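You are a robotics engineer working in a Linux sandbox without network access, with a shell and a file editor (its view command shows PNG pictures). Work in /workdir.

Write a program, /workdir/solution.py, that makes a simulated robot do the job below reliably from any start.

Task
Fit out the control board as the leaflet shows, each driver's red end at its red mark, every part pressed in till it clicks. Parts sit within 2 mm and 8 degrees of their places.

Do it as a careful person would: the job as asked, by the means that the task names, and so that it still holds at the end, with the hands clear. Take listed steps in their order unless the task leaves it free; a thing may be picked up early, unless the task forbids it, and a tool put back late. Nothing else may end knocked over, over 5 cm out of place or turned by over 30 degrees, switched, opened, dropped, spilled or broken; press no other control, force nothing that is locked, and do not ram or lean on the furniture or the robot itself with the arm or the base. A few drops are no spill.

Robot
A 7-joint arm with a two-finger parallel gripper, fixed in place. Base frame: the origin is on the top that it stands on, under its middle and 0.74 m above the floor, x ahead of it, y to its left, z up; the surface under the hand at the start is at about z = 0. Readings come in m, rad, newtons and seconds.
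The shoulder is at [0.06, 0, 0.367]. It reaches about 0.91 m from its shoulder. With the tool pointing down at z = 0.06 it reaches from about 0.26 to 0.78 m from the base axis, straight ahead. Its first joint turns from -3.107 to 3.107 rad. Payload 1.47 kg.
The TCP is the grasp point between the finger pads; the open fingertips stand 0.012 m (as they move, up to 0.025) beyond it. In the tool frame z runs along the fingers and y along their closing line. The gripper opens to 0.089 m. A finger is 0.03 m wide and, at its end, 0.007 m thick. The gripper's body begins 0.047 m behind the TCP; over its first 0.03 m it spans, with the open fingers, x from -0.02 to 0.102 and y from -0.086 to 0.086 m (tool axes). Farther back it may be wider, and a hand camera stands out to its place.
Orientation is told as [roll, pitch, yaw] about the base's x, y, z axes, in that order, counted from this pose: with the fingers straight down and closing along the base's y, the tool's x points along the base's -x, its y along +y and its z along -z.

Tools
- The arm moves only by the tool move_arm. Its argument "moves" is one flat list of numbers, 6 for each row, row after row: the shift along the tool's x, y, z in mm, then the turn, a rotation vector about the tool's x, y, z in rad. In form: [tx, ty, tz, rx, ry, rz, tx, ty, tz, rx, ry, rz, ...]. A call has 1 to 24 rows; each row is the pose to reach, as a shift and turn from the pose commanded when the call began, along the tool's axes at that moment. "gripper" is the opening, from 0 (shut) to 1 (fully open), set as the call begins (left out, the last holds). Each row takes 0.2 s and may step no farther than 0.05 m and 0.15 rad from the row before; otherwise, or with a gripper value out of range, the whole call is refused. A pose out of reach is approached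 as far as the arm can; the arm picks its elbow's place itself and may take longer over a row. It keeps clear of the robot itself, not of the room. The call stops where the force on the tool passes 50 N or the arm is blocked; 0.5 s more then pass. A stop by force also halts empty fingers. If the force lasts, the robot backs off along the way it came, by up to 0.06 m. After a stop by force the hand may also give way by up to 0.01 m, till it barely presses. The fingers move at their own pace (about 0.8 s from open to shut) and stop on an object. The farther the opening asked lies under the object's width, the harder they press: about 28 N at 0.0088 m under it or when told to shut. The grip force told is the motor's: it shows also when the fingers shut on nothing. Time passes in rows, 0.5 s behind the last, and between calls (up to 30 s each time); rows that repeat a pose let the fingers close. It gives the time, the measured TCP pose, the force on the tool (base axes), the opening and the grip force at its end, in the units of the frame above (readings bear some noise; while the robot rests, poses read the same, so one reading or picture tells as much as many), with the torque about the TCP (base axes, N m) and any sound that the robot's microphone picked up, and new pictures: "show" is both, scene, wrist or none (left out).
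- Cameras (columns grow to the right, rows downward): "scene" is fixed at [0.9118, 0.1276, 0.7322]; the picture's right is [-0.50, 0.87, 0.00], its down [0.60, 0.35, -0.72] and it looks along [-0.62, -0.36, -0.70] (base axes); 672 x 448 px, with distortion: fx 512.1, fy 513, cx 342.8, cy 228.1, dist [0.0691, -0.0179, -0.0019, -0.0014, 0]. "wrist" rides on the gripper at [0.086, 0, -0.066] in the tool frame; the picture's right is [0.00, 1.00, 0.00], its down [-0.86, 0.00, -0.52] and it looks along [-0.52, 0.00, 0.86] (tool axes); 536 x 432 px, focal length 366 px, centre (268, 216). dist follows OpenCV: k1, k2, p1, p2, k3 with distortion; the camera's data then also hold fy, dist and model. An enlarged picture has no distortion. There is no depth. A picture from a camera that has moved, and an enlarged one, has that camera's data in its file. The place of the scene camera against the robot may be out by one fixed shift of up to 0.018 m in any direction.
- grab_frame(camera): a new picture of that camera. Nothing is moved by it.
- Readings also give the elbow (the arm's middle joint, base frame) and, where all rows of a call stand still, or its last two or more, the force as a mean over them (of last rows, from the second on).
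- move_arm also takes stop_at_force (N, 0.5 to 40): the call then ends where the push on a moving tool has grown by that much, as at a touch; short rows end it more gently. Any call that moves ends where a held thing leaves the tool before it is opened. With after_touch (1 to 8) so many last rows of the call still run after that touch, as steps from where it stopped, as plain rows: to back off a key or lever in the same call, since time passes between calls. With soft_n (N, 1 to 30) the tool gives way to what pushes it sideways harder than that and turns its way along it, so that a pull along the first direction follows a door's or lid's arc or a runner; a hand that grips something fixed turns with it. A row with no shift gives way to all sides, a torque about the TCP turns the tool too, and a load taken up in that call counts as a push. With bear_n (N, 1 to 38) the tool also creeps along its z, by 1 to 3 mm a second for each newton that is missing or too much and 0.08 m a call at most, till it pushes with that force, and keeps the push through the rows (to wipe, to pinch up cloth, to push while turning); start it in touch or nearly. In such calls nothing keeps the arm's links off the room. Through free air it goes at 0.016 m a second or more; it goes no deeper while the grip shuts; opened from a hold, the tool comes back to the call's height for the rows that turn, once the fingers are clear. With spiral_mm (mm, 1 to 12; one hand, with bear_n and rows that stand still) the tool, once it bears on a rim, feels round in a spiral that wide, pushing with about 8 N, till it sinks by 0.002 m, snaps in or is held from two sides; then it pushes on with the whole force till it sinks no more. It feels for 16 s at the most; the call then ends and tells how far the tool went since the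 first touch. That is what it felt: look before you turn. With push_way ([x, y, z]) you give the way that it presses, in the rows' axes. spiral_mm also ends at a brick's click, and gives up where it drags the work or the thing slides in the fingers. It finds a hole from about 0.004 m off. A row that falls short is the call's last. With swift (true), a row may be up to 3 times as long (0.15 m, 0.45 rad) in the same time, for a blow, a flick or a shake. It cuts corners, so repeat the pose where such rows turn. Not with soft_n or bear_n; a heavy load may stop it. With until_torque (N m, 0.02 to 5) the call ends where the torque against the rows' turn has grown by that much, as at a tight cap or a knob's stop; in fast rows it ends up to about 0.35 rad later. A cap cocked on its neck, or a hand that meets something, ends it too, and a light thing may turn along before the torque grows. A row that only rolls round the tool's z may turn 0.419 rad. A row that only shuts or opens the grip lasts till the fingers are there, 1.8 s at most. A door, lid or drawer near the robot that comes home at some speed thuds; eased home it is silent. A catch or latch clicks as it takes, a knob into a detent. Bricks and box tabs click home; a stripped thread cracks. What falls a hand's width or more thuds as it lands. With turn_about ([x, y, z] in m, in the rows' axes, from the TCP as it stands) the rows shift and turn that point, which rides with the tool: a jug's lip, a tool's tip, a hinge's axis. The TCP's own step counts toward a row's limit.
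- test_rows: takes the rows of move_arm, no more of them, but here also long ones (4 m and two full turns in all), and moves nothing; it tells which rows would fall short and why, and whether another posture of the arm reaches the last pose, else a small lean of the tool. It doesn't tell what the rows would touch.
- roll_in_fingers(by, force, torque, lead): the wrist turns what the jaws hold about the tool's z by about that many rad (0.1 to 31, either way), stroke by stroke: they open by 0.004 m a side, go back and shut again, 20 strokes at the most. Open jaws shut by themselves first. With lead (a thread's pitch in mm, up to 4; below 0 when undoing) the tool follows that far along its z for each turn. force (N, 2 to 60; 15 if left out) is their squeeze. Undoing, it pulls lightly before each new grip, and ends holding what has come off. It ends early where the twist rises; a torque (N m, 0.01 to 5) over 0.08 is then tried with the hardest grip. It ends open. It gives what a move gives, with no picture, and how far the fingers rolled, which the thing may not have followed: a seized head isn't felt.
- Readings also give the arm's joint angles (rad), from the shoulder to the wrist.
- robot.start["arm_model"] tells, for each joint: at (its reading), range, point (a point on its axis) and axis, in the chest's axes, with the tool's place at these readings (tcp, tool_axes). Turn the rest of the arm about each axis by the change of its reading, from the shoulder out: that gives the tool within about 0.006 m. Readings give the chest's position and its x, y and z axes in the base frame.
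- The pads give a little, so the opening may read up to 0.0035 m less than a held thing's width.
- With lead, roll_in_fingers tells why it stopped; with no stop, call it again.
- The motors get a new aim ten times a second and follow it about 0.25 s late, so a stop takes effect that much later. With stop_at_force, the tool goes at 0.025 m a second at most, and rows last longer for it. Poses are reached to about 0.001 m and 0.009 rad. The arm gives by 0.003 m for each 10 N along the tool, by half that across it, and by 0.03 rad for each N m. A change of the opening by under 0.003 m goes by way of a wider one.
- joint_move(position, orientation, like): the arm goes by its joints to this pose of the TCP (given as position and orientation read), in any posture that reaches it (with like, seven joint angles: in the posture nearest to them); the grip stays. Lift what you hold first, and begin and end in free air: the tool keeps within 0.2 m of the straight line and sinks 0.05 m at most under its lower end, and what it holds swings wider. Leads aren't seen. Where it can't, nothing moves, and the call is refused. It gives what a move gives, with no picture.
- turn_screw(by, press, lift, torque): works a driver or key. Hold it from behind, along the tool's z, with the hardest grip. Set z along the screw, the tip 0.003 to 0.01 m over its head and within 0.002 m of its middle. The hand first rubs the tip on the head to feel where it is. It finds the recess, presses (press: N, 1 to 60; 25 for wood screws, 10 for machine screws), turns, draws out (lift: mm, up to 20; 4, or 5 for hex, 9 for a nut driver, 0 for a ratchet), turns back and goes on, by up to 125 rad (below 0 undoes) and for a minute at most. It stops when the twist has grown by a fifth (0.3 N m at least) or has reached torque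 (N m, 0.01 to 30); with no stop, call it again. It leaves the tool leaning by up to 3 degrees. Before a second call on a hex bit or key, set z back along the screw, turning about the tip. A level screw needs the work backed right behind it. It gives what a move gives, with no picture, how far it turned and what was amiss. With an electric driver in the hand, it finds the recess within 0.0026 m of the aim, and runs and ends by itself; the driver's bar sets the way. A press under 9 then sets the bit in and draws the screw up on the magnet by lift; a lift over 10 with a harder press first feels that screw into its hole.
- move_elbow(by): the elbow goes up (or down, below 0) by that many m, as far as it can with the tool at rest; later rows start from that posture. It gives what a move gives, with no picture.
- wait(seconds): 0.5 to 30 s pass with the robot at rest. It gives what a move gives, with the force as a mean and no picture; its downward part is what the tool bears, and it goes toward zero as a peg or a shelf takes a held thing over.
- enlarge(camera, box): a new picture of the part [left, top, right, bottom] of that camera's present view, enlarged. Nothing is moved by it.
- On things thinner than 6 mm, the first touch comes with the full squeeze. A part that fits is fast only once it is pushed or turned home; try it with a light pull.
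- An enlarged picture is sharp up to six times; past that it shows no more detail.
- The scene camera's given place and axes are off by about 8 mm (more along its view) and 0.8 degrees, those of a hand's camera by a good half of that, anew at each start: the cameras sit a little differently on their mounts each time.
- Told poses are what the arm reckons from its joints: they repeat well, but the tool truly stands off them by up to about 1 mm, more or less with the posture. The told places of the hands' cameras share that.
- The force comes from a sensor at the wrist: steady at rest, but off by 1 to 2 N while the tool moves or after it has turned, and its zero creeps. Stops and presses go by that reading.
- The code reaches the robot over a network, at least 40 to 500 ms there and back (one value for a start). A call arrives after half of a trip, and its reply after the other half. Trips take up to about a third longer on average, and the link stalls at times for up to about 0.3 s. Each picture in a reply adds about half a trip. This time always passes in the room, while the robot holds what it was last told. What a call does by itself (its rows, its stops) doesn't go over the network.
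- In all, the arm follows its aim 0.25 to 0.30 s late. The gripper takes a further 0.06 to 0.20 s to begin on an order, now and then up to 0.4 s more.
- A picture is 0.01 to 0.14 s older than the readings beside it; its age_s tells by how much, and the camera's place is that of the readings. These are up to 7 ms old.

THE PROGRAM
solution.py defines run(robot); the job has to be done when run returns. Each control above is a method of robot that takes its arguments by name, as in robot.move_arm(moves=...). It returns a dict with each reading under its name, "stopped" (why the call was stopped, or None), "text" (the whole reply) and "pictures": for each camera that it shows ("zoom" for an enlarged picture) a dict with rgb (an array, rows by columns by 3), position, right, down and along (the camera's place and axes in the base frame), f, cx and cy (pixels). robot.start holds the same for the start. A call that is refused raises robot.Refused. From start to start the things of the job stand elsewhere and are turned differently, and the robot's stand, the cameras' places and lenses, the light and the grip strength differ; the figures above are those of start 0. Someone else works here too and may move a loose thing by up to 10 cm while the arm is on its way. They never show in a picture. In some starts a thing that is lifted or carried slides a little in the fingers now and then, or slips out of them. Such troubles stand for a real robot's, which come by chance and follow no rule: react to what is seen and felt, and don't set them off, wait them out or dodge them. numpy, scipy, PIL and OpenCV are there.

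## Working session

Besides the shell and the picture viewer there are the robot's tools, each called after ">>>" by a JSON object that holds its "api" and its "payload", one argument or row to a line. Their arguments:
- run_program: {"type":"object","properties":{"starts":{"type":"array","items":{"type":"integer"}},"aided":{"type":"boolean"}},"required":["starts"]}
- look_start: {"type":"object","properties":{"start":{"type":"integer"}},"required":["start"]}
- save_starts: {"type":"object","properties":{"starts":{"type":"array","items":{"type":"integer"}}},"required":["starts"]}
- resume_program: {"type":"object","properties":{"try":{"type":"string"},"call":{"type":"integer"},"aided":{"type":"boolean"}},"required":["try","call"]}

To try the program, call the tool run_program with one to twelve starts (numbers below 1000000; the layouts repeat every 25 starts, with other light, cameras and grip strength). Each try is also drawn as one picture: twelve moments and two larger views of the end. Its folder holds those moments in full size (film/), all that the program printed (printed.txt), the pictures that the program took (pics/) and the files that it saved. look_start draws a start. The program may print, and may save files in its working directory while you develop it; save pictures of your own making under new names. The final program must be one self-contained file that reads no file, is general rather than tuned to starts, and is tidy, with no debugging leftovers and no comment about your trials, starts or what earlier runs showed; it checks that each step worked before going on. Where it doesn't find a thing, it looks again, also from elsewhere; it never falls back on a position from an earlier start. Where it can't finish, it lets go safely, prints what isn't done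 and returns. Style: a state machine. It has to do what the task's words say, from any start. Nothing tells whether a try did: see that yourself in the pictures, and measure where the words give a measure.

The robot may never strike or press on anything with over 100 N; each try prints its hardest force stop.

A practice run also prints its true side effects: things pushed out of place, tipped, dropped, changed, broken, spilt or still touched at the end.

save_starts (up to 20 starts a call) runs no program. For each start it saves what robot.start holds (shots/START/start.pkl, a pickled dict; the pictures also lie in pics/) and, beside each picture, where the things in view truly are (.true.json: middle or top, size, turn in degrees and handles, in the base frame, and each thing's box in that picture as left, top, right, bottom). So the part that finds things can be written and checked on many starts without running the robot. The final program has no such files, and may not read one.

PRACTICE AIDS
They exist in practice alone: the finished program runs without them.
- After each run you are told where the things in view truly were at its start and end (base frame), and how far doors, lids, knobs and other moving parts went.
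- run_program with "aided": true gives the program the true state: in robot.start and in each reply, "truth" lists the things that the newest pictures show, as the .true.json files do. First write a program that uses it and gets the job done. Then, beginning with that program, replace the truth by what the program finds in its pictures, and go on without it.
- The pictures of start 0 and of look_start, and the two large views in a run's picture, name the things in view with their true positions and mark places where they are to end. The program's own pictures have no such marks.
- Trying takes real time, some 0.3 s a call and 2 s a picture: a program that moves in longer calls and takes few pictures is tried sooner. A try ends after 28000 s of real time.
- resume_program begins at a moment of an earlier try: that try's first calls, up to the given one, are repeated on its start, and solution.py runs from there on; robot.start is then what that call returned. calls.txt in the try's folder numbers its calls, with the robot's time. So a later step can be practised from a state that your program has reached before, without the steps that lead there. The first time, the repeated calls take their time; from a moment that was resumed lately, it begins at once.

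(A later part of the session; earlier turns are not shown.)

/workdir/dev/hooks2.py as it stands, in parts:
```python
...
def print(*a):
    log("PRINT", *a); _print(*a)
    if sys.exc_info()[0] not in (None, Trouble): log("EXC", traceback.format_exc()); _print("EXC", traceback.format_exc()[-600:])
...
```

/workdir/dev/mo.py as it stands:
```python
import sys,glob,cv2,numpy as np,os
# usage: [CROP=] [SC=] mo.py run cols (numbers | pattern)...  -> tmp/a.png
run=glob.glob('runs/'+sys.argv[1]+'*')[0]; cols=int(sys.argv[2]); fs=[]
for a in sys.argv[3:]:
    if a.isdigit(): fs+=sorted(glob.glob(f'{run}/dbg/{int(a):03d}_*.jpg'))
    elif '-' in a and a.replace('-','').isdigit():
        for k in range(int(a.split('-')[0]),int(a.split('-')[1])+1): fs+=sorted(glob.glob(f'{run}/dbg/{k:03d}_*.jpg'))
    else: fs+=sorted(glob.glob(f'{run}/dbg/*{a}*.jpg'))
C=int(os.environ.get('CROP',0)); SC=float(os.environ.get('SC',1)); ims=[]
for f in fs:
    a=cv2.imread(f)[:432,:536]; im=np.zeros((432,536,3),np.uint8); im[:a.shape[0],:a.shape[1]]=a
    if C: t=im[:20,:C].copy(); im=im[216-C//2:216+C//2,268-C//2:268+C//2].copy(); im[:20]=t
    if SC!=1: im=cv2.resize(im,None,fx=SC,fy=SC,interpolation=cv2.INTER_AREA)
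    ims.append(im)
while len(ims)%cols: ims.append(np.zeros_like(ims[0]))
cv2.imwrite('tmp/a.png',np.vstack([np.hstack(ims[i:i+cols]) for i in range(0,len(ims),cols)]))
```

```bash
cd /workdir; sed -n 170,260p runs/036_start105/log.txt | cut -c1-220; grep -n "FAN" runs/036_start105/log.txt | cut -c1-200
```

```text
  793   #71 id extruder driver mid [ 411.4 -221.4   11.4] yaw -89 tilt 0 q 0.87 s 0.90 (free 0.88 0.92 low -0.9) rest d 182 4.6s
  793 #72 scan: loose 9 racks 4 strays 6
  795   plan extruder driver w13.9 slant 0>0 final True to [ 246. -499.   19.] grip [ 0.  -1.6 31.9] 2.6s
  795 == REACH E0 t406 
  800   refit #73 q 0.92 s 0.89 [-0.53 0.11 -0.44 | 0.1 -0.0 0.1]
  802   refit #74 q 0.90 s 0.89 [0.12 0.23 -0.19 | 0.2 0.1 0.0]
  805    fingers 0.0 -> 13.9 F [ 0.2 -0.1 -0.1] 27.8
  808 == BRING E0 t425 
  809   grip #75 q 0.94 s 0.94  change [0.21 -0.07 -0.10 | 0.0 0.0 -0.1] w 13.9 
  814   grip #76 q 0.87 s 0.89  change [-0.04 -0.00 0.04 | 0.0 -0.1 0.2] w 13.9 
  817    boardfit [ 219.22 -469.93   -1.08] yaw -89.92 tilt [-2.33 -2.54] s 0.86
  817    boardfit [ 219.25 -470.13   -0.91] yaw -89.89 tilt [-0.44 -2.3 ] s 0.88
  817   #77 board here [0.13 -0.27 -0.45 | 0.0 0.1 0.0]
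  819    LAG [-0.11 0.24 0.00 | 0.3 -0.0 -0.2]
  819 == ALIGN E0 t434 
  820    boardfit [ 218.98 -470.16   -0.85] yaw -89.92 tilt [ 0.2  -1.05] s 0.88
  821    boardfit [ 219.1  -470.23   -0.68] yaw -89.94 tilt [0.15 1.84] s 0.82
  821   #78 board here [-0.13 -0.38 -0.09 | 0.0 -0.2 -0.0]
  822   grip #79 q 0.87 s 0.88  change [-0.01 0.00 0.00 | 0.1 -0.0 0.1] w 13.9 OFF [-0.27 -0.06 9.37 | -0.2 0.2 -0.1]
  822 == PRESS E0 t434 
  825    ! t440 [ 244.9 -499.1   51. ] F [ 0.1 -0.5 -1.6] heard: snap stopped in row 18: force
  825    PRESS 4 at [-0.20 0.38 0.02 | -0.2 0.3 -0.0] w 13.9
  827    PRESS 9.0 at [-0.20 0.38 0.02 | -0.2 0.3 -0.0] w 13.9
  827 CLICK E0 cam -1 [-0.20 0.38 0.03 | -0.2 0.3 -0.0] pokes 0
  827 == RELEASE E0 t442 
  830   refit #80 q 0.88 s 0.82 [0.07 -0.33 0.27 | 0.1 -0.1 0.2]
  831    boardfit [ 219.09 -469.93   -0.83] yaw -89.90 tilt [-1.11 -1.05] s 0.86
  831    boardfit [ 219.12 -470.14   -0.65] yaw -89.88 tilt [ 1.4  -0.56] s 0.88
  831   #81 board here [-0.04 -0.24 -0.09 | -0.1 -0.0 0.0]
  831 SEATED E0 pokes 0 carries 1 [0.09 0.10 0.36 | 0.1 0.1 0.2] True
  831 == INSPECT E1 t446 MB 249/309
  834    footprints rack [0.77, 0.15, 0.12, 0.12, 0.12, 0.12]
  837   #82 id extruder driver mid [ 124.  -196.2   11.4] yaw 95 tilt 0 q 0.79 s 0.87 (free 0.79 0.90 low -0.8) rest d 180 2.3s
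  837 #83 scan: loose 8 racks 4 strays 6
  839   plan extruder driver w13.9 slant 8>8 final True to [ 246. -528.   19.] grip [ 1.4  1.6 31.4] 1.5s
  839 == REACH E1 t450 
  842   refit #84 q 0.90 s 0.88 [-0.18 0.34 -0.62 | 0.3 0.0 0.0]
  846   refit #85 q 0.00 s 0.04 [0.15 -0.03 0.07 | 0.0 0.1 0.1]
  846 PRINT Trouble: the part is no longer between the fingers.
  846 == RECOVER E1 t460 
  848 == INSPECT E1 t463 MB 250/309
  851    footprints rack [0.77, 0.14, 0.14, 0.12, 0.12, 0.12]
  852 #86 scan: loose 7 racks 4 strays 6
  852 == SEARCH E1 t466 
  856    footprints rack [0.99, 0.78, 0.18, 0.14, 0.13, 0.13]
  875   #87 id narrow plug mid [285.9  16.9  10. ] yaw -106 tilt 180 q 0.69 s 0.65 (free 0.67 0.63 low -0.2) rest d 483 16.6s
  883   #88 id extruder driver mid [  95.3 -106.4   11.5] yaw 96 tilt 0 q 0.77 s 0.87 (free 0.80 0.88 low -1.1) rest d 397 7.9s
  883 #89 scan: loose 9 racks 4 strays 5
  883 == INSPECT E1 t470 MB 250/309
  887    footprints rack [0.43, 0.13, 0.13, 0.12, 0.12, 0.12]
  891   #90 id extruder driver mid [  95.5 -106.5   11.5] yaw 96 tilt 0 q 0.84 s 0.86 (free 0.85 0.87 low -0.7) rest d 241 3.9s
  892 #91 scan: loose 9 racks 4 strays 5
  899   plan extruder driver w20.3 slant 60>60 final False to [  53. -341.    6.] grip [-6.8  0.  28.5] 7.9s
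  899 == REACH E1 t487 
  907   refit #92 q 0.68 s 0.88 [-0.38 0.63 -0.33 | -0.0 -0.2 0.0]
  909   refit #93 q 0.00 s 0.00 [0.00 0.00 0.00 | 0.0 0.0 0.0]
  909 PRINT Trouble: the part is no longer between the fingers.
  909 == RECOVER E1 t503 
  911 == INSPECT E1 t506 MB 270/332
  917    footprints rack [0.42, 0.12, 0.12, 0.12, 0.12, 0.12]
  921   #94 id extruder driver mid [  95.7 -106.6   11.5] yaw 96 tilt 0 q 0.84 s 0.87 (free 0.85 0.87 low -0.6) rest d 240 2.9s
  921 #95 scan: loose 9 racks 4 strays 5
  925   plan extruder driver w20.3 slant 60>60 final False to [  53. -341.    6.] grip [-6.8  0.  28.5] 4.0s
  925 == REACH E1 t512 
  932   refit #96 q 0.68 s 0.89 [-0.48 0.67 -0.36 | 0.2 -0.2 -0.1]
  935   refit #97 q 0.00 s 0.00 [0.00 0.00 0.00 | 0.0 0.0 0.0]
  935 PRINT Trouble: the part is no longer between the fingers.
  935 == RECOVER E1 t528 
  936 == INSPECT E1 t531 MB 253/332
  941    footprints rack [0.42, 0.12, 0.12, 0.12, 0.12, 0.12]
  947   #98 id extruder driver mid [  95.6 -106.3   11.5] yaw 96 tilt 0 q 0.84 s 0.87 (free 0.85 0.88 low -0.5) rest d 240 5.1s
  947 #99 scan: loose 9 racks 4 strays 5
  950   plan extruder driver w20.3 slant 60>60 final False to [  53. -341.    6.] grip [-6.8  0.  28.5] 3.8s
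  950 == REACH E1 t537 
  957   refit #100 q 0.70 s 0.89 [-0.20 0.50 -0.67 | 0.1 -0.2 -0.2]
  959   refit #101 q 0.00 s 0.00 [0.00 0.00 0.00 | 0.0 0.0 0.0]
  959 PRINT Trouble: the part is no longer between the fingers.
  959 == RECOVER E1 t552 
  961 == INSPECT E1 t556 MB 255/332
  966    footprints rack [0.43, 0.12, 0.12, 0.12, 0.12, 0.12]
  972   #102 id extruder driver mid [  95.8 -106.3   11.5] yaw 96 tilt 0 q 0.85 s 0.87 (free 0.85 0.87 low -0.6) rest d 240 4.7s
  973 #103 scan: loose 9 racks 4 strays 5
  978   plan extruder driver w20.3 slant 60>60 final False to [  53. -341.    6.] grip [-6.8  0.  28.5] 5.1s
  978 == REACH E1 t562 
  985   refit #104 q 0.68 s 0.87 [-0.53 0.33 -0.50 | 0.3 -0.2 -0.0]
  988   refit #105 q 0.00 s 0.00 [0.00 0.00 0.00 | 0.0 0.0 0.0]
  988 PRINT Trouble: the part is no longer between the fingers.
  988 == RECOVER E1 t577 
  989 == INSPECT E1 t581 MB 251/332
  994    footprints rack [0.42, 0.12, 0.12, 0.12, 0.12, 0.12]
  999   #106 id extruder driver mid [  95.7 -106.6   11.4] yaw 96 tilt 0 q 0.84 s 0.86 (free 0.84 0.87 low -0.7) rest d 240 3.4s
646: 1894 == INSPECT FAN t1398 MB 275/332
651: 1901 == REACH FAN t1402 
655: 1916 == BRING FAN t1419 
662: 1927 == ALIGN FAN t1425 
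669: 1935 == PRESS FAN t1428 
677: 1954 CLICK FAN cam 180 [0.88 0.39 -0.04 | -0.1 -0.3 -0.1] pokes 0
678: 1954 == RELEASE FAN t1448 
683: 1958 SEATED FAN pokes 0 carries 1 [0.08 0.04 1.46 | -0.1 -0.2 -0.0] True
```

```bash
cd /workdir; sed -n 646,690p runs/036_start105/log.txt | cut -c1-220; python3 dev/mo.py 036_start105 3 84 85 90 92 93 96
```

```text
 1894 == INSPECT FAN t1398 MB 275/332
 1897    footprints rack [0.16, 0.13, 0.12, 0.12, 0.11, 0.11]
 1900   #253 id narrow plug mid [  60.1 -568.1    9.9] yaw -137 tilt 0 q 0.90 s 0.91 (free 0.92 0.94 low -1.0) rest d 178 2.2s
 1900 #254 scan: loose 6 racks 4 strays 6
 1901   plan narrow plug w15.1 slant 0>0 final True to [ 183. -487.   22.] grip [ 0.   0.5 28.6] 1.6s
 1901 == REACH FAN t1402 
 1906   refit #255 q 0.94 s 0.93 [-0.71 0.25 -1.05 | -0.5 0.2 -0.2]
 1909   refit #256 q 0.78 s 0.86 [0.11 0.15 0.01 | 0.3 -0.1 -0.1]
 1912    fingers 0.0 -> 14.9 F [-0.3  0.2 -0.1] 28.6
 1916 == BRING FAN t1419 
 1917   grip #257 q 0.78 s 0.86  change [-0.01 -0.14 -0.32 | 0.3 0.0 -0.2] w 14.9 
 1921   grip #258 q 0.85 s 0.82  change [-0.33 -0.00 0.27 | 0.0 -0.1 0.0] w 14.9 
 1925    boardfit [ 219.09 -469.57   -0.45] yaw -89.90 tilt [-1.   -1.38] s 0.87
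 1925    boardfit [ 219.13 -469.65   -0.58] yaw -89.92 tilt [ 0.9  -1.63] s 0.88
 1925   #259 board here [-0.02 0.24 -0.05 | -0.0 0.0 -0.0]
 1927    LAG [0.10 -1.07 -0.00 | 0.1 0.2 0.2]
 1927 == ALIGN FAN t1425 
 1928    boardfit [ 218.92 -469.6    -0.16] yaw -89.91 tilt [-1.7  -1.17] s 0.89
 1928    boardfit [ 218.96 -469.64   -0.27] yaw -89.93 tilt [ 0.33 -0.98] s 0.90
 1928   #260 board here [-0.21 0.25 0.23 | -0.0 -0.0 -0.0]
 1931   grip #269 q 0.81 s 0.75  change [0.17 -0.00 -0.02 | -0.0 0.7 -0.1] w 14.9 OFF [-0.50 -0.17 10.79 | -0.2 0.9 -0.0]
 1933    LAG [0.32 -0.88 -0.00 | -0.1 -0.1 0.2]
 1935   grip #278 q 0.81 s 0.75  change [-0.39 0.00 0.29 | -0.0 -0.6 0.0] w 14.9 OFF [0.09 0.02 10.33 | -0.2 -0.4 -0.1]
 1935 == PRESS FAN t1428 
 1940    PRESS 4 at [1.04 0.38 4.86 | -0.1 -0.4 -0.1] w 14.9
 1942    PRESS 7 at [1.04 0.38 4.56 | -0.1 -0.4 -0.1] w 14.9
 1945    PRESS 11 at [0.93 0.38 3.56 | -0.1 -0.4 -0.1] w 14.9
 1948    PRESS 15 at [1.03 0.43 2.26 | -0.2 -0.4 0.0] w 14.9
 1951    ! t1445 [ 183.  -486.7   51.1] F [ 0.4 -1.6 -5. ] heard: snap stopped in row 15: force
 1951    PRESS 19 at [0.83 0.39 -0.04 | -0.1 -0.4 -0.1] w 14.9
 1954    PRESS 9.0 at [0.87 0.39 -0.04 | -0.1 -0.3 -0.1] w 14.9
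 1954 CLICK FAN cam 180 [0.88 0.39 -0.04 | -0.1 -0.3 -0.1] pokes 0
 1954 == RELEASE FAN t1448 
 1957   refit #279 q 0.97 s 0.94 [-0.08 0.38 1.48 | -0.2 0.1 -0.0]
 1958    boardfit [ 218.99 -469.29   -0.25] yaw -89.90 tilt [-2.44 -1.29] s 0.85
 1958    boardfit [ 219.04 -469.39   -0.45] yaw -89.90 tilt [-0.37 -0.69] s 0.87
 1958   #280 board here [-0.12 0.46 0.02 | 0.0 -0.0 0.0]
 1958 SEATED FAN pokes 0 carries 1 [0.08 0.04 1.46 | -0.1 -0.2 -0.0] True
 1959 == INSPECT 24 V IN t1451 MB 243/332
 1962    footprints rack [0.67, 0.58, 0.15, 0.15, 0.13, 0.13]
 1965   #281 id wide plug mid [ 229.6 -770.2    8.2] yaw 50 tilt 0 q 0.93 s 0.90 (free 0.93 0.90 low -1.8) FREE d 181 2.1s
 1965 #282 scan: loose 5 racks 4 strays 6
 1969   plan wide plug w23.3 slant 30>30 final False to [  54. -476.    8.] grip [ 3.4  0.  28. ] 4.1s
 1969 == REACH 24 V IN t1456 
 1977   refit #283 q 0.88 s 0.81 [-0.00 -0.12 -0.01 | -0.3 -0.6 0.2]
```

View /workdir/tmp/a.png

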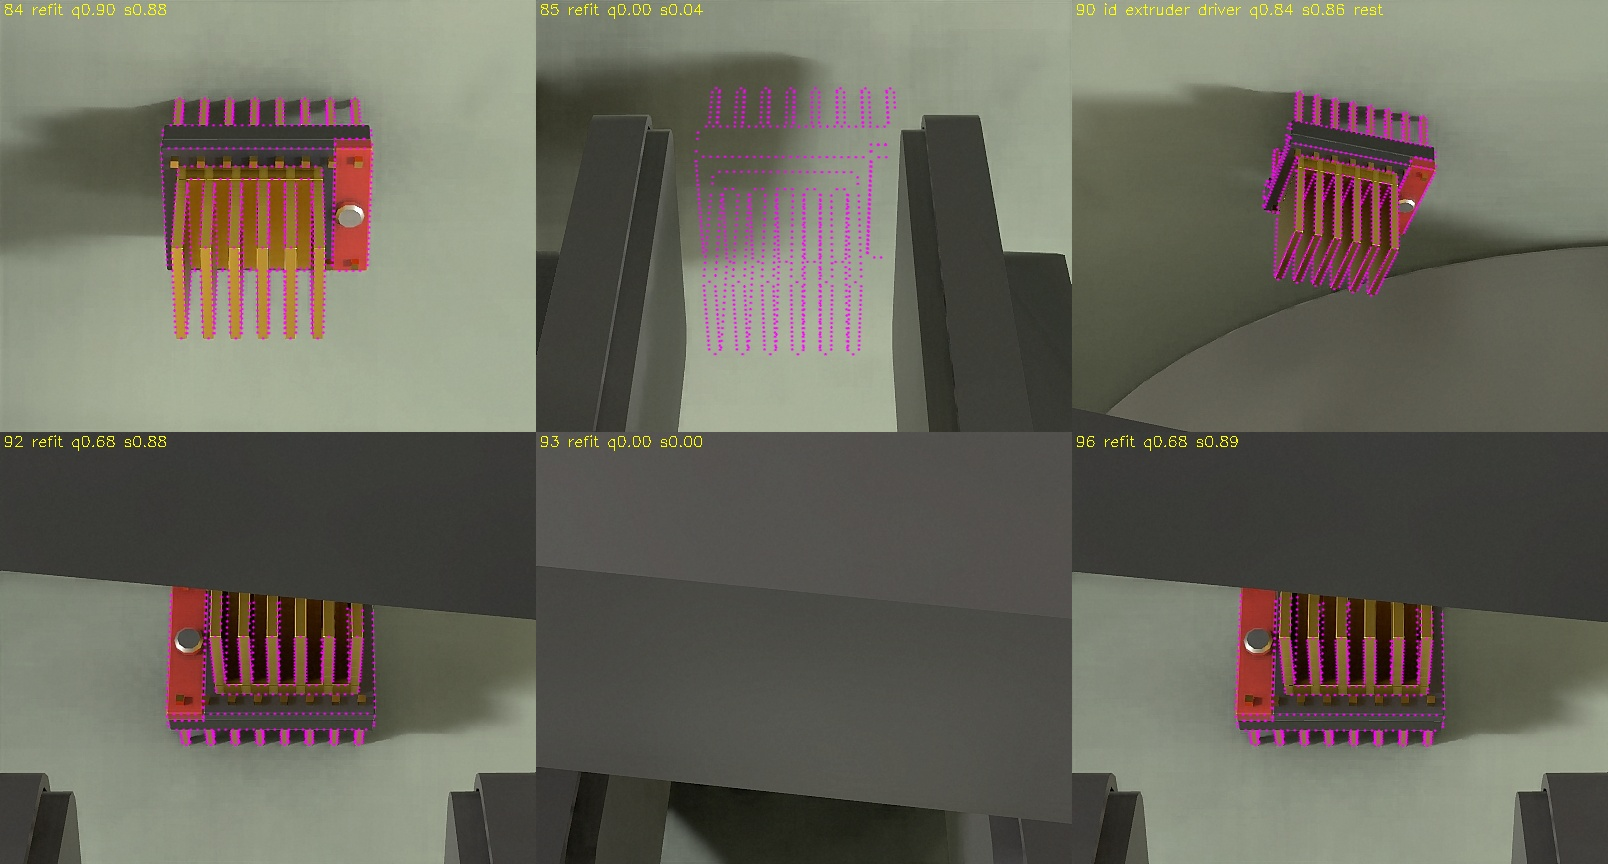

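```bash
cd /workdir; grep -h "SEATED" runs/03[2-6]_start*/log.txt | sed 's/[][|]/ /g' | awk '{n=NF; name=$3; if ($4!="pokes") name=name $4; print name, $(n-4)}' | python3 -c "
import sys, collections, numpy as np
d=collections.defaultdict(list)
for l in sys.stdin:
    a,b=l.split(); d[a].append(float(b))
for k,v in d.items(): v=np.array(v); print(k, len(v), 'med %.2f'%np.median(v), np.sort(v)[-6:], np.sort(v)[:2])
"; cat src/40_arm.py
```

```text
X 32 med 0.31 [0.45 0.48 0.49 0.62 0.62 0.71] [0.02 0.11]
Y 32 med 0.33 [0.57 0.6  0.63 0.63 0.71 0.91] [0.08 0.12]
Z 32 med 0.30 [0.45 0.45 0.51 0.63 0.69 0.76] [0.04 0.07]
E0 32 med 0.30 [0.55 0.67 0.69 0.74 0.77 0.88] [0.05 0.06]
E1 31 med 0.46 [0.64 0.65 0.65 0.66 0.71 0.87] [0.06 0.12]
20A 32 med -0.11 [0.1  0.28 0.41 0.44 0.89 1.22] [-0.31 -0.23]
10A 32 med -0.19 [0.03 0.12 0.19 0.56 0.69 0.78] [-0.37 -0.34]
HOTEND 32 med 0.32 [0.59 0.59 0.63 0.68 0.72 0.75] [-0.59 -0.36]
FAN 32 med 0.08 [0.32 0.41 0.42 0.45 0.47 1.46] [-0.26 -0.23]
24V 33 med -0.05 [0.24 0.32 0.32 0.33 0.33 0.41] [-0.28 -0.27]
RELAY 31 med 0.10 [0.2  0.23 0.27 0.55 0.58 0.77] [-0.26 -0.24]
USB 31 med 1.64 [3.29 3.34 3.39 3.43 3.64 3.66] [0.78 0.89]

# ----------------------------------------------------------------------------
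# The arm.
# ----------------------------------------------------------------------------

FINGERS_DOWN = np.diag([-1.0, 1.0, -1.0])
CAMERA_TILT = 0.544
CAMERA = pose(np.column_stack([EY, (-math.cos(CAMERA_TILT), 0, -math.sin(CAMERA_TILT)),
                               (-math.sin(CAMERA_TILT), 0, math.cos(CAMERA_TILT))]), (86.2, 0, -65.1))
WIDEST = 88.9
GIVE = 0.3   # mm that the arm yields for each N along the tool


class Kinematics:
    """Joint angles to poses and back, for many at once."""

    LEVER = 200.0   # mm that count as much as one rad
    # Balls that cover the elbow, the forearm with its bow, and the wrist. Each lies at a joint, shifted
    # along the axes of the last three joints, and has a radius.
    BALLS = np.array([(4, 0, 0, 0, 75), (7, 0, 0, 0, 48), (7, 0, 0, -50, 48), (7, 0, 0, -101, 52), (6, 0, 15, 0, 52)]
                     + [(6, -back, 0, 0, 52) for back in (220, 275, 330)]
                     + [(6, -back, -side, 0, 45) for back, side in ((0, 50), (50, 60), (100, 55), (160, 25))])

    def __init__(self, start):
        model = start["arm_model"]
        chest = pose(np.array(start["chest axes"]).T, 1000 * np.array(start["chest position"]))
        self.rest, self.limits = np.array(model["at"]), np.array(model["range"]).T + [[0.15], [-0.15]]
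        self.limits[0, 3], self.limits[1, 3] = 0.62, self.limits[1, 3] + 0.05
        self.axes = unit(np.array(model["axis"]) @ chest[:3, :3].T)
        self.points = apply(chest, 1000 * np.array(model["point"]))
        self.tool = chest @ pose(np.array(model["tool_axes"]).T, 1000 * np.array(model["tcp"]))
        self.tool[:3, :3] = turn(rotvec(self.tool[:3, :3]))

    def forward(self, joints):
        """The tool's poses, and the joints' points and axes."""
        R, t, points, axes = np.eye(3), np.zeros((len(joints), 3)), [], []
        for axis, point, angle in zip(self.axes, self.points, (joints - self.rest).T):
            K = np.cross(np.eye(3), axis)
            points.append(R @ point + t)
            R = R @ (np.eye(3) + np.sin(angle)[:, None, None] * K + (1 - np.cos(angle))[:, None, None] * (K @ K))
            t = points[-1] - R @ point
            axes.append(R @ axis)
        poses = np.tile(np.eye(4), (len(joints), 1, 1))
        poses[:, :3, :3], poses[:, :3, 3] = R, t
        return poses @ self.tool, np.stack(points, 1), np.stack(axes, 1)

    def balls(self, joints):
        """The middles of the balls in each posture, and their radii."""
        _, points, axes = self.forward(joints)
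        return points[:, self.BALLS[:, 0] - 1] + self.BALLS[:, 1:4] @ axes[:, 4:], self.BALLS[:, 4]

    def inverse(self, goals, near=None):
        """Joint angles for the goals, with the elbow up or else near a given posture, and how
        awkward each is (infinite if it is out of reach)."""
        joints = np.zeros((len(goals), 7))
        if near is None:
            wrist = goals[:, :3, 3] - 240 * goals[:, :3, 2] - self.points[0]
            joints[:] = (0, 0.4, 0, 1.8, 0, 0.9, 0)
            joints[:, 0] = np.arctan2(wrist[:, 1], wrist[:, 0])
            miss = rotvec(goals[:, :3, :3].transpose(0, 2, 1) @ self.forward(joints)[0][:, :3, :3])
            joints[:, 6] = wrap(-miss[:, 2])
            liked, liking = np.zeros(7), np.array([0, 0, 60, 0, 8, 0, 0])
        else:
            joints[:] = liked = near
            liking = np.full(7, 10)
        for step in range(28):
            poses, points, axes = self.forward(joints)
            miss = np.c_[goals[:, :3, 3] - poses[:, :3, 3],
                         self.LEVER * rotvec(goals[:, :3, :3] @ poses[:, :3, :3].transpose(0, 2, 1))]
            jacobian = np.concatenate([np.cross(axes, poses[:, None, :3, 3] - points), self.LEVER * axes], 2)
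            beyond = joints - np.clip(joints, *self.limits)
            if near is None and step < 14:
                joints[:, 6], beyond[:, 6] = wrap(joints[:, 6]), 0
            barrier, damping = 3000.0 * (beyond != 0), 4000.0 * 0.7 ** step + 20
            normal = jacobian @ jacobian.transpose(0, 2, 1) + np.eye(7) * (liking + barrier + damping)[:, None]
            pull = (jacobian @ miss[..., None])[..., 0] - liking * (joints - liked) - barrier * beyond
            change = np.linalg.solve(normal, pull[..., None])[..., 0]
            joints += change / np.maximum(np.abs(change).max(1, keepdims=True) / 0.5, 1)
        ease = np.linalg.svd(jacobian, compute_uv=False)[:, -1]
        awkward = np.abs(joints[:, 2]) + 0.2 * np.abs(joints[:, 4]) + 15 / np.maximum(ease, 1)
        reached = (np.linalg.norm(miss, axis=1) < 1.5) & (np.abs(beyond).max(1) < 0.05) & (ease > 10)
        return joints, np.where(reached, awkward, np.inf)


class Trouble(Exception):
    """A step did not work."""


class Arm:
    """The robot's controls, in this program's units."""

    def __init__(self, robot):
        self.robot, self.kinematics = robot, Kinematics(robot.start)
        self.clicks = 0        # how many have been heard
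        self.note(robot.start)
        self.aim = self.tool   # the commanded pose
        self.asked = WIDEST    # the commanded opening

    def note(self, reply):
        R = Rotation.from_euler("xyz", reply["orientation"]).as_matrix() @ FINGERS_DOWN
        self.tool = pose(R, 1000 * np.array(reply["position"]))
        self.joints, self.opening = np.array(reply["joint angles"]), 1000 * reply["gripper_width"]
        self.force, self.stopped, self.text = np.array(reply["ft_force"]), reply["stopped"], reply["text"]
        self.laden = self.opening > 2 and reply["gripper_force"] > 1.5   # the fingers press on something
        self.clicks += bool(re.search(r"heard:.*(snap|click)", self.text))

    def rows(self, poses):
        local = [inverse(self.aim) @ T for T in poses]
        return [float(x) for T in local for x in np.r_[T[:3, 3], rotvec(T[:3, :3])]]

    def slide(self, *goals, step=20.0, **options):
        """Go through the goals in straight lines, step mm to a row. Tells whether it got there."""
        path = [self.aim]
        for goal in goals:
            start, twist = path[-1], difference(goal, path[-1])
            count = math.ceil(max(np.linalg.norm(twist[:3]) / step, np.linalg.norm(twist[3:]) / 0.08, 1e-3))
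            path += [nudged(start, twist * (k + 1) / count) for k in range(count)]
        for first in range(1, len(path), 24):
            piece = path[first:first + 24]
            self.note(self.robot.move_arm(moves=self.rows(piece), **options))
            if self.stopped:
                self.aim = self.reached_on(path[first - 1:first + 24])
                return False
            self.aim = piece[-1]
        if np.linalg.norm(self.aim[:3, 3] - self.tool[:3, 3]) > 3 + 1.5 * GIVE * np.linalg.norm(self.force):
            self.aim = self.tool
            return False
        return True

    def reached_on(self, path):
        """The place on a path that the tool has come to."""
        fine = [nudged(a, difference(b, a) * share) for a, b in zip(path, path[1:]) for share in np.linspace(0, 1, 11)]
        nearest = min(fine, key=lambda T: np.linalg.norm(T[:3, 3] - self.tool[:3, 3]))
        return nearest if np.linalg.norm(nearest[:3, 3] - self.tool[:3, 3]) < 2.5 else self.tool

    def swing(self, goal, joints):
        """Go by the joints. Tells whether the robot took the order."""
        angles = Rotation.from_matrix(goal[:3, :3] @ FINGERS_DOWN).as_euler("xyz")
        try:
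            self.note(self.robot.joint_move(position=(goal[:3, 3] / 1000).tolist(), orientation=angles.tolist(),
                                            like=joints.tolist()))
        except self.robot.Refused:
            return False
        self.aim = self.tool if self.stopped else goal
        if self.stopped or np.linalg.norm(goal[:3, 3] - self.tool[:3, 3]) > 6:
            raise Trouble(f"the arm did not get through ({self.stopped})")
        return True

    def grip(self, opening):
        if abs(opening - self.asked) > 0.5:
            self.asked = min(opening, WIDEST)
            self.note(self.robot.move_arm(moves=[0.0] * 18, gripper=self.asked / WIDEST))
            for _ in range(3):
                before = self.opening
                if abs(before - self.asked) < 1.0:
                    break
                self.rest()
                if abs(self.opening - before) < 0.5:
                    break

    def rest(self):
        self.note(self.robot.wait(seconds=0.5))
```

```bash
cd /workdir; grep -n "class Match" -A42 src/30_vision.py; grep -n "^def fit_edges" -A62 src/30_vision.py
```

```text
313:class Match:
314-    """A pose of a part that has been fitted to a view, and how well it suits."""
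315-
316-    def __init__(self, kind, T, view, prior, reaches, anchor=None, limit=500, patch=None):
317-        self.kind = kind
318-        self.T, _, self.support, length = fit_edges(kind.shape, T, [view], prior, reaches, anchor, limit)
319-        patch = patch or Patch(view, apply(self.T, kind.shape.middle), kind.shape.radius + 3, 0.3)
320-        self.area, self.overlap = patch.compare(kind.shape, self.T, kind.colours)
321-        self.quality = self.overlap * (0.5 + 0.5 * self.support)
322-        self.found = self.support * length
323-        self.evidence = self.found / (length + 20)   # a few edges prove little
324-        self.merit = self.area + 170 * self.evidence
325-        self.good = self.support > 0.6 and self.quality + self.support > 1.15 or self.evidence > 0.75
326-        self.sure = self.quality > 0.68 and self.support > 0.79
327-        self.followed = self.good or self.support > 0.72   # enough for a part that was expected there
328-
329-
330-def recognise(kind, view, middle, orientations, shakes=0):
331-    """The pose, near a point and near one of the orientations, in which a part suits the view best.
332-    Till one is sure, the best so far are shaken and fitted anew, so many times over."""
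333-    shape, chance = kind.shape, np.random.default_rng(0)
334-    coarse, fine = (Patch(view, middle, shape.radius + 14, cell) for cell in (0.8, 0.35))
335-    slack, firm = stiffness((2, 2, 8), 0.2, view.T[:3, :3]), stiffness((1.5, 1.5, 5), 0.12, view.T[:3, :3])
336-
337-    def slid(R, point):
338-        return coarse.slide(shape, pose(R, point - R @ shape.middle), kind.colours)
339-
340-    def shaken(T):
341-        point = apply(T, shape.middle)
342-        return slid(turn(chance.normal(0, 0.2, 3)) @ T[:3, :3], point + chance.normal(0, 6) * unit(point - view.eye))[1]
343-
344-    def roughly(T):
345-        T = fit_edges(kind.outline, T, [view], slack, (3, 2, 1.2, 0.8), limit=120)[0]
346-        match = Match(kind, T, view, firm, (0.8,), limit=120, patch=fine)
347-        return match.merit, match.T
348-
349-    def best_of(poses):
350-        return max((Match(kind, T, view, firm, (1.0, 0.6, 0.35), patch=fine) for T in poses), key=lambda m: m.merit)
351-
352-    rough = [roughly(T) for T in distinct([slid(R, middle) for R in orientations], 12, 0.3)]
353-    for count in range(shakes + 1):
354-        if count:
355-            rough += [roughly(shaken(T @ twin)) for T in distinct(rough, 3, 0.4) for twin in 2 * kind.twins]
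175:def fit_edges(shape, T, views, prior, reaches, anchor=None, limit=500):
176-    """Move a shape till its edges lie on those in the views. Gives the pose, its weight matrix,
177-    the share of the edges that were found in place, and the length of all that should show."""
178-    anchor = T if anchor is None else anchor
179-    weight, support, length = prior, 0.0, 0.0
180-    for reach in reaches:
181-        sets = [e for e in (Edges(shape, T, view, limit) for view in views) if len(e.index) > 5]
182-        if not sets:
183-            break
184-        for edges in sets:
185-            edges.search(T, reach)
186-        residual, jacobian = (np.concatenate(x) for x in zip(*(e.linearised(T) for e in sets)))
187-        trust = np.concatenate([e.weight for e in sets])
188-        scale = np.concatenate([np.full(len(e.index), max(e.reach / 4, 0.5)) for e in sets])
189-        offset, step = difference(T, anchor), np.zeros(6)
190-        for widen in (3, 2, 1.5, 1, 1, 1):
191-            w = 0.1 * trust / ((widen * scale) ** 2 + (residual + jacobian @ step) ** 2)
192-            weight = (jacobian.T * w) @ jacobian + prior
193-            step = -np.linalg.solve(weight, (jacobian.T * w) @ residual + prior @ offset)
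194-        T = nudged(T, step)
195-        lengths = np.concatenate([np.where(e.inner == e.outer, 0.3, 1) * e.spacing for e in sets])
196-        close = np.exp(-((residual + jacobian @ step) / np.maximum(2 * scale, 1.5)) ** 2)
197-        support, length = np.average(close * np.concatenate([e.strength for e in sets]), weights=lengths, returned=True)
198-    return T, weight, support, length
199-
200-
201-class Patch:
202-    """A square of a view about a point, resampled, for comparing areas of colour with a shape."""
203-
204-    def __init__(self, view, middle, radius, cell):
205-        self.view, self.cell = view, cell
206-        self.pitch = cell * view.scale_at(middle)
207-        steps = np.arange(-round(radius / cell), round(radius / cell) + 1) * self.pitch
208-        self.uv = view.project(middle) + np.stack(np.meshgrid(steps, steps), -1)
209-        self.hsv = to_hsv(view.sample(self.uv, max(0.7, round(0.8 * self.pitch) / 2)))
210-        self.rays = view.rays(self.uv)
211-        hits = first_hit(view.hiding, view.eye, self.rays.reshape(-1, 3))
212-        self.hidden, backdrop = (x.reshape(self.uv.shape[:2]) for x in hits)
213-        self.novel = 1 - likeness(self.hsv, backdrop)   # what the known things do not account for
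214-        self.usable = view.shows(self.uv) & (self.hidden > (middle - view.eye) @ view.T[:3, 2])
215-        self.maps = {}
216-
217-    def likeness(self, material):
218-        if material not in self.maps:
219-            self.maps[material] = likeness(self.hsv, material)
220-        return self.maps[material]
221-
222-    def draw(self, shape, T):
223-        """The materials that the shape would show: a window of the patch, and its labels."""
224-        cells = (self.view.project(apply(T, shape.corners.reshape(-1, 3))) - self.uv[0, 0]) / self.pitch
225-        x0, y0 = np.clip(np.floor(cells.min(0)), 0, len(self.uv) - 1).astype(int)
226-        x1, y1 = np.clip(np.ceil(cells.max(0)), 0, len(self.uv) - 1).astype(int) + 1
227-        window = np.s_[y0:y1, x0:x1]
228-        depth, hit, _ = shape.cast(apply(inverse(T), self.view.eye), self.rays[window].reshape(-1, 3) @ T[:3, :3])
229-        seen = np.isfinite(depth) & (depth < self.hidden[window].ravel())
230-        return window, np.where(seen, shape.material[hit], 0).reshape(y1 - y0, x1 - x0)
231-
232-    def gain(self, material, colours):
233-        """What each cell speaks for showing this material rather than the background."""
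234-        key = (material, colours)
235-        if key not in self.maps:
236-            claimed = np.max([self.likeness(c) for c in colours], axis=0)
237-            own = self.likeness(material)
```

```bash
cd /workdir; head -5 runs/036_start105/calls.txt | cut -c1-200; awk '{ if ($0 ~ /14(2[5-9]|3[0-9]|4[0-9]|5[0-2])\.[0-9]* ?s/) print }' runs/036_start105/calls.txt | cut -c1-220
```

```text
1 0.8 s move_arm
2 3.5 s joint_move
3 3.5 s grab_frame
4 4.1 s enlarge
5 8.7 s joint_move
718 1425.4 s move_arm
719 1425.5 s enlarge
720 1425.7 s enlarge
721 1426.0 s enlarge
722 1428.2 s move_arm
723 1428.3 s enlarge
724 1432.8 s move_arm
725 1434.9 s move_arm
726 1437.6 s move_arm
727 1441.2 s move_arm
728 1444.9 s move_arm
729 1447.5 s move_arm
730 1449.0 s move_arm
731 1450.8 s move_arm
732 1450.9 s enlarge
733 1451.2 s enlarge
734 1451.4 s enlarge
```

```bash
cd /workdir; cp -r src dev/src_ctx12; cat > solution.py <<'EOF'
import numpy as np
def run(robot):
    def show(tag, r):
        t = r.get("truth")
        if not t:
            t = robot.grab_frame(camera="wrist").get("truth")
        items = t if isinstance(t, list) else t.get("things", t)
        near = [x for x in items if "plug" in str(x) ]
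        print(tag, np.round(r["position"], 4), r["ft_force"], r["gripper_width"], r["stopped"], [l for l in r["text"].splitlines() if "heard" in l])
        print("    ", str(near)[:700])
    show("start", robot.wait(seconds=0.5))
    for f in (9, 20, 30):
        r = robot.move_arm(moves=[x for k in range(1, 21) for x in (0, 0, 0.6 * k, 0, 0, 0)], stop_at_force=f)
        show("push %d" % f, r)
    for f in (5, 9):
        r = robot.move_arm(moves=[x for k in range(1, 11) for x in (0, 0, -0.6 * k, 0, 0, 0)], stop_at_force=f)
        show("pull %d" % f, r)
    r = robot.move_arm(moves=[x for k in range(1, 21) for x in (0, 0, 0.6 * k, 0, 0, 0)], stop_at_force=12)
    show("push 12", r)
    show("open", robot.move_arm(moves=[0.0] * 24, gripper=0.3))
EOF
```

```text
(no output)
```

>>> {"api": "resume_program", "payload": {
  "try": "036_start105",
  "call": 729,
  "aided": true
}}

```text
start 105: the program ran to its end; ended at 1469 s after 8 calls; force stops 0; side effects: none; picture: runs/037_start105/film.png
truly, at the start (base frame, m): axis driver middle [0.23, -0.128, 0.012], turned 88.0 degrees; extruder driver middle [0.124, -0.196, 0.012], turned 95.0 degrees; axis driver middle [0.204, -0.313, 0.013], turned -113.0 degrees; extruder driver middle [0.412, -0.221, 0.012], turned -89.0 degrees; axis driver middle [0.37, -0.255, 0.012], turned 179.0 degrees; firmware stick middle [0.29, -0.287, 0.027], turned -90.0 degrees; narrow terminal plug middle [0.06, -0.568, 0.01], turned -137.0 degrees; wide terminal plug middle [0.231, -0.77, 0.01], turned 49.0 degrees; narrow terminal plug middle [0.148, -0.505, 0.01], turned 117.0 degrees; blade fuse middle [0.004, -0.57, 0.002], turned 161.0 degrees; bed relay middle [0.24, -0.655, 0.012], turned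 -61.0 degrees; blade fuse middle [0.105, -0.447, 0.002], turned -130.0 degrees; control board leaflet middle [0.496, -0.515, 0.133], turned -96.0 degrees; module rack middle [0.29, -0.235, 0.008], turned -90.0 degrees; module rack middle [0.18, -0.225, 0.008], turned -90.0 degrees; module rack middle [0.29, -0.705, 0.008], turned -90.0 degrees
truly, at the end (base frame, m): axis driver middle [0.247, -0.47, 0.025], turned -90.0 degrees; extruder driver middle [0.096, -0.106, 0.012], turned 96.0 degrees; axis driver middle [0.247, -0.412, 0.025], turned -90.0 degrees; extruder driver middle [0.247, -0.499, 0.025], turned -90.0 degrees; axis driver middle [0.247, -0.441, 0.025], turned -90.0 degrees; narrow terminal plug middle [0.183, -0.487, 0.024], turned -90.0 degrees; wide terminal plug middle [0.231, -0.77, 0.01], turned 49.0 degrees; narrow terminal plug middle [0.184, -0.454, 0.024], turned -90.0 degrees; blade fuse middle [0.214, -0.447, 0.024], turned -90.0 degrees; bed relay middle [0.24, -0.655, 0.012], turned -61.0 degrees; blade fuse middle [0.214, -0.413, 0.024], turned -90.0 degrees; module rack middle [0.18, -0.715, 0.008], turned -90.0 degrees; module rack middle [0.29, -0.705, 0.008], turned -90.0 degrees; module rack middle [0.177, -0.224, 0.008], turned -92.0 degrees; module rack middle [0.29, -0.235, 0.008], turned -90.0 degrees; control board leaflet middle [0.496, -0.515, 0.133], turned -96.0 degrees
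'centre': [0.231, -0.77, 0.01], 'size': [0.023, 0.015, 0.02], 'yaw': 49.0, 'tilt': 0, 'foot_top_z': [0.0, 0.02]}, {'name': 'narrow terminal plug', 'centre': [0.184, -0.454, 0.024], 'size': [0.013, 0.015, 0.02], 'yaw': -90.0, 'tilt': 2, 'foot_top_z': [0.014, 0.034]}]
pull 5 [ 0.183  -0.4877  0.0488] [-1.1, 6.4, 11.7] 0.0151 None []
     [{'name': 'narrow terminal plug', 'centre': [0.183, -0.487, 0.024], 'size': [0.013, 0.015, 0.02], 'yaw': -90.0, 'tilt': 1, 'foot_top_z': [0.014, 0.034]}, {'name': 'wide terminal plug', 'centre': [0.231, -0.77, 0.01], 'size': [0.023, 0.015, 0.02], 'yaw': 49.0, 'tilt': 0, 'foot_top_z': [0.0, 0.02]}, {'name': 'narrow terminal plug', 'centre': [0.184, -0.454, 0.024], 'size': [0.013, 0.015, 0.02], 'yaw': -90.0, 'tilt': 2, 'foot_top_z': [0.014, 0.034]}]
pull 9 [ 0.1829 -0.4875  0.049 ] [0.2, -0.3, -2.5] 0.0151 None []
     [{'name': 'narrow terminal plug', 'centre': [0.183, -0.487, 0.024], 'size': [0.013, 0.015, 0.02], 'yaw': -90.0, 'tilt': 1, 'foot_top_z': [0.014, 0.034]}, {'name': 'wide terminal plug', 'centre': [0.231, -0.77, 0.01], 'size': [0.023, 0.015, 0.02], 'yaw': 49.0, 'tilt': 0, 'foot_top_z': [0.0, 0.02]}, {'name': 'narrow terminal plug', 'centre': [0.184, -0.454, 0.024], 'size': [0.013, 0.015, 0.02], 'yaw': -90.0, 'tilt': 2, 'foot_top_z': [0.014, 0.034]}]
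push 12 [ 0.1829 -0.4875  0.049 ] [0.0, 0.4, 0.2] 0.0151 stopped in row 11: the force on the tool changed by as much as was asked; the commanded pose now lies on the row's line, as far along as the tool got []
     [{'name': 'narrow terminal plug', 'centre': [0.183, -0.487, 0.024], 'size': [0.013, 0.015, 0.02], 'yaw': -90.0, 'tilt': 1, 'foot_top_z': [0.014, 0.034]}, {'name': 'wide terminal plug', 'centre': [0.231, -0.77, 0.01], 'size': [0.023, 0.015, 0.02], 'yaw': 49.0, 'tilt': 0, 'foot_top_z': [0.0, 0.02]}, {'name': 'narrow terminal plug', 'centre': [0.184, -0.454, 0.024], 'size': [0.013, 0.015, 0.02], 'yaw': -90.0, 'tilt': 2, 'foot_top_z': [0.014, 0.034]}]
open [ 0.1829 -0.4876  0.0489] [0.0, 0.0, -0.2] 0.0269 None []
     [{'name': 'narrow terminal plug', 'centre': [0.183, -0.487, 0.024], 'size': [0.013, 0.015, 0.02], 'yaw': -90.0, 'tilt': 1, 'foot_top_z': [0.014, 0.034]}, {'name': 'wide terminal plug', 'centre': [0.231, -0.77, 0.01], 'size': [0.023, 0.015, 0.02], 'yaw': 49.0, 'tilt': 0, 'foot_top_z': [0.0, 0.02]}, {'name': 'narrow terminal plug', 'centre': [0.184, -0.454, 0.024], 'size': [0.013, 0.015, 0.02], 'yaw': -90.0, 'tilt': 2, 'foot_top_z': [0.014, 0.034]}]
```

```bash
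cd /workdir; cut -c1-200 runs/037_start105/printed.txt
```

```text
start [ 0.183  -0.487   0.0512] [1.1, 2.4, 0.2] 0.0149 None []
     [{'name': 'narrow terminal plug', 'centre': [0.184, -0.487, 0.026], 'size': [0.013, 0.015, 0.02], 'yaw': -90.0, 'tilt': 0, 'foot_top_z': [0.016, 0.035]}, {'name': 'wide terminal plug', 'centre': 
push 9 [ 0.1831 -0.487   0.0512] [0.4, 0.7, 0.0] 0.0149 stopped in row 8: the force on the tool changed by as much as was asked; the commanded pose now lies on the row's line, as far along as the tool
     [{'name': 'narrow terminal plug', 'centre': [0.184, -0.487, 0.026], 'size': [0.013, 0.015, 0.02], 'yaw': -90.0, 'tilt': 0, 'foot_top_z': [0.016, 0.035]}, {'name': 'wide terminal plug', 'centre': 
push 20 [ 0.183  -0.4872  0.0497] [0.4, 0.6, 1.1] 0.0149 stopped in row 17: the force on the tool changed by as much as was asked; the commanded pose now lies on the row's line, as far along as the to
     [{'name': 'narrow terminal plug', 'centre': [0.184, -0.487, 0.024], 'size': [0.013, 0.015, 0.02], 'yaw': -90.0, 'tilt': 0, 'foot_top_z': [0.014, 0.034]}, {'name': 'wide terminal plug', 'centre': 
push 30 [ 0.183  -0.4877  0.0488] [-2.8, 13.2, 24.8] 0.0151 None []
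     [{'name': 'narrow terminal plug', 'centre': [0.183, -0.487, 0.024], 'size': [0.013, 0.015, 0.02], 'yaw': -90.0, 'tilt': 1, 'foot_top_z': [0.014, 0.034]}, {'name': 'wide terminal plug', 'centre': 
pull 5 [ 0.183  -0.4877  0.0488] [-1.1, 6.4, 11.7] 0.0151 None []
     [{'name': 'narrow terminal plug', 'centre': [0.183, -0.487, 0.024], 'size': [0.013, 0.015, 0.02], 'yaw': -90.0, 'tilt': 1, 'foot_top_z': [0.014, 0.034]}, {'name': 'wide terminal plug', 'centre': 
pull 9 [ 0.1829 -0.4875  0.049 ] [0.2, -0.3, -2.5] 0.0151 None []
     [{'name': 'narrow terminal plug', 'centre': [0.183, -0.487, 0.024], 'size': [0.013, 0.015, 0.02], 'yaw': -90.0, 'tilt': 1, 'foot_top_z': [0.014, 0.034]}, {'name': 'wide terminal plug', 'centre': 
push 12 [ 0.1829 -0.4875  0.049 ] [0.0, 0.4, 0.2] 0.0151 stopped in row 11: the force on the tool changed by as much as was asked; the commanded pose now lies on the row's line, as far along as the to
     [{'name': 'narrow terminal plug', 'centre': [0.183, -0.487, 0.024], 'size': [0.013, 0.015, 0.02], 'yaw': -90.0, 'tilt': 1, 'foot_top_z': [0.014, 0.034]}, {'name': 'wide terminal plug', 'centre': 
open [ 0.1829 -0.4876  0.0489] [0.0, 0.0, -0.2] 0.0269 None []
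     [{'name': 'narrow terminal plug', 'centre': [0.183, -0.487, 0.024], 'size': [0.013, 0.015, 0.02], 'yaw': -90.0, 'tilt': 1, 'foot_top_z': [0.014, 0.034]}, {'name': 'wide terminal plug', 'centre': 
```

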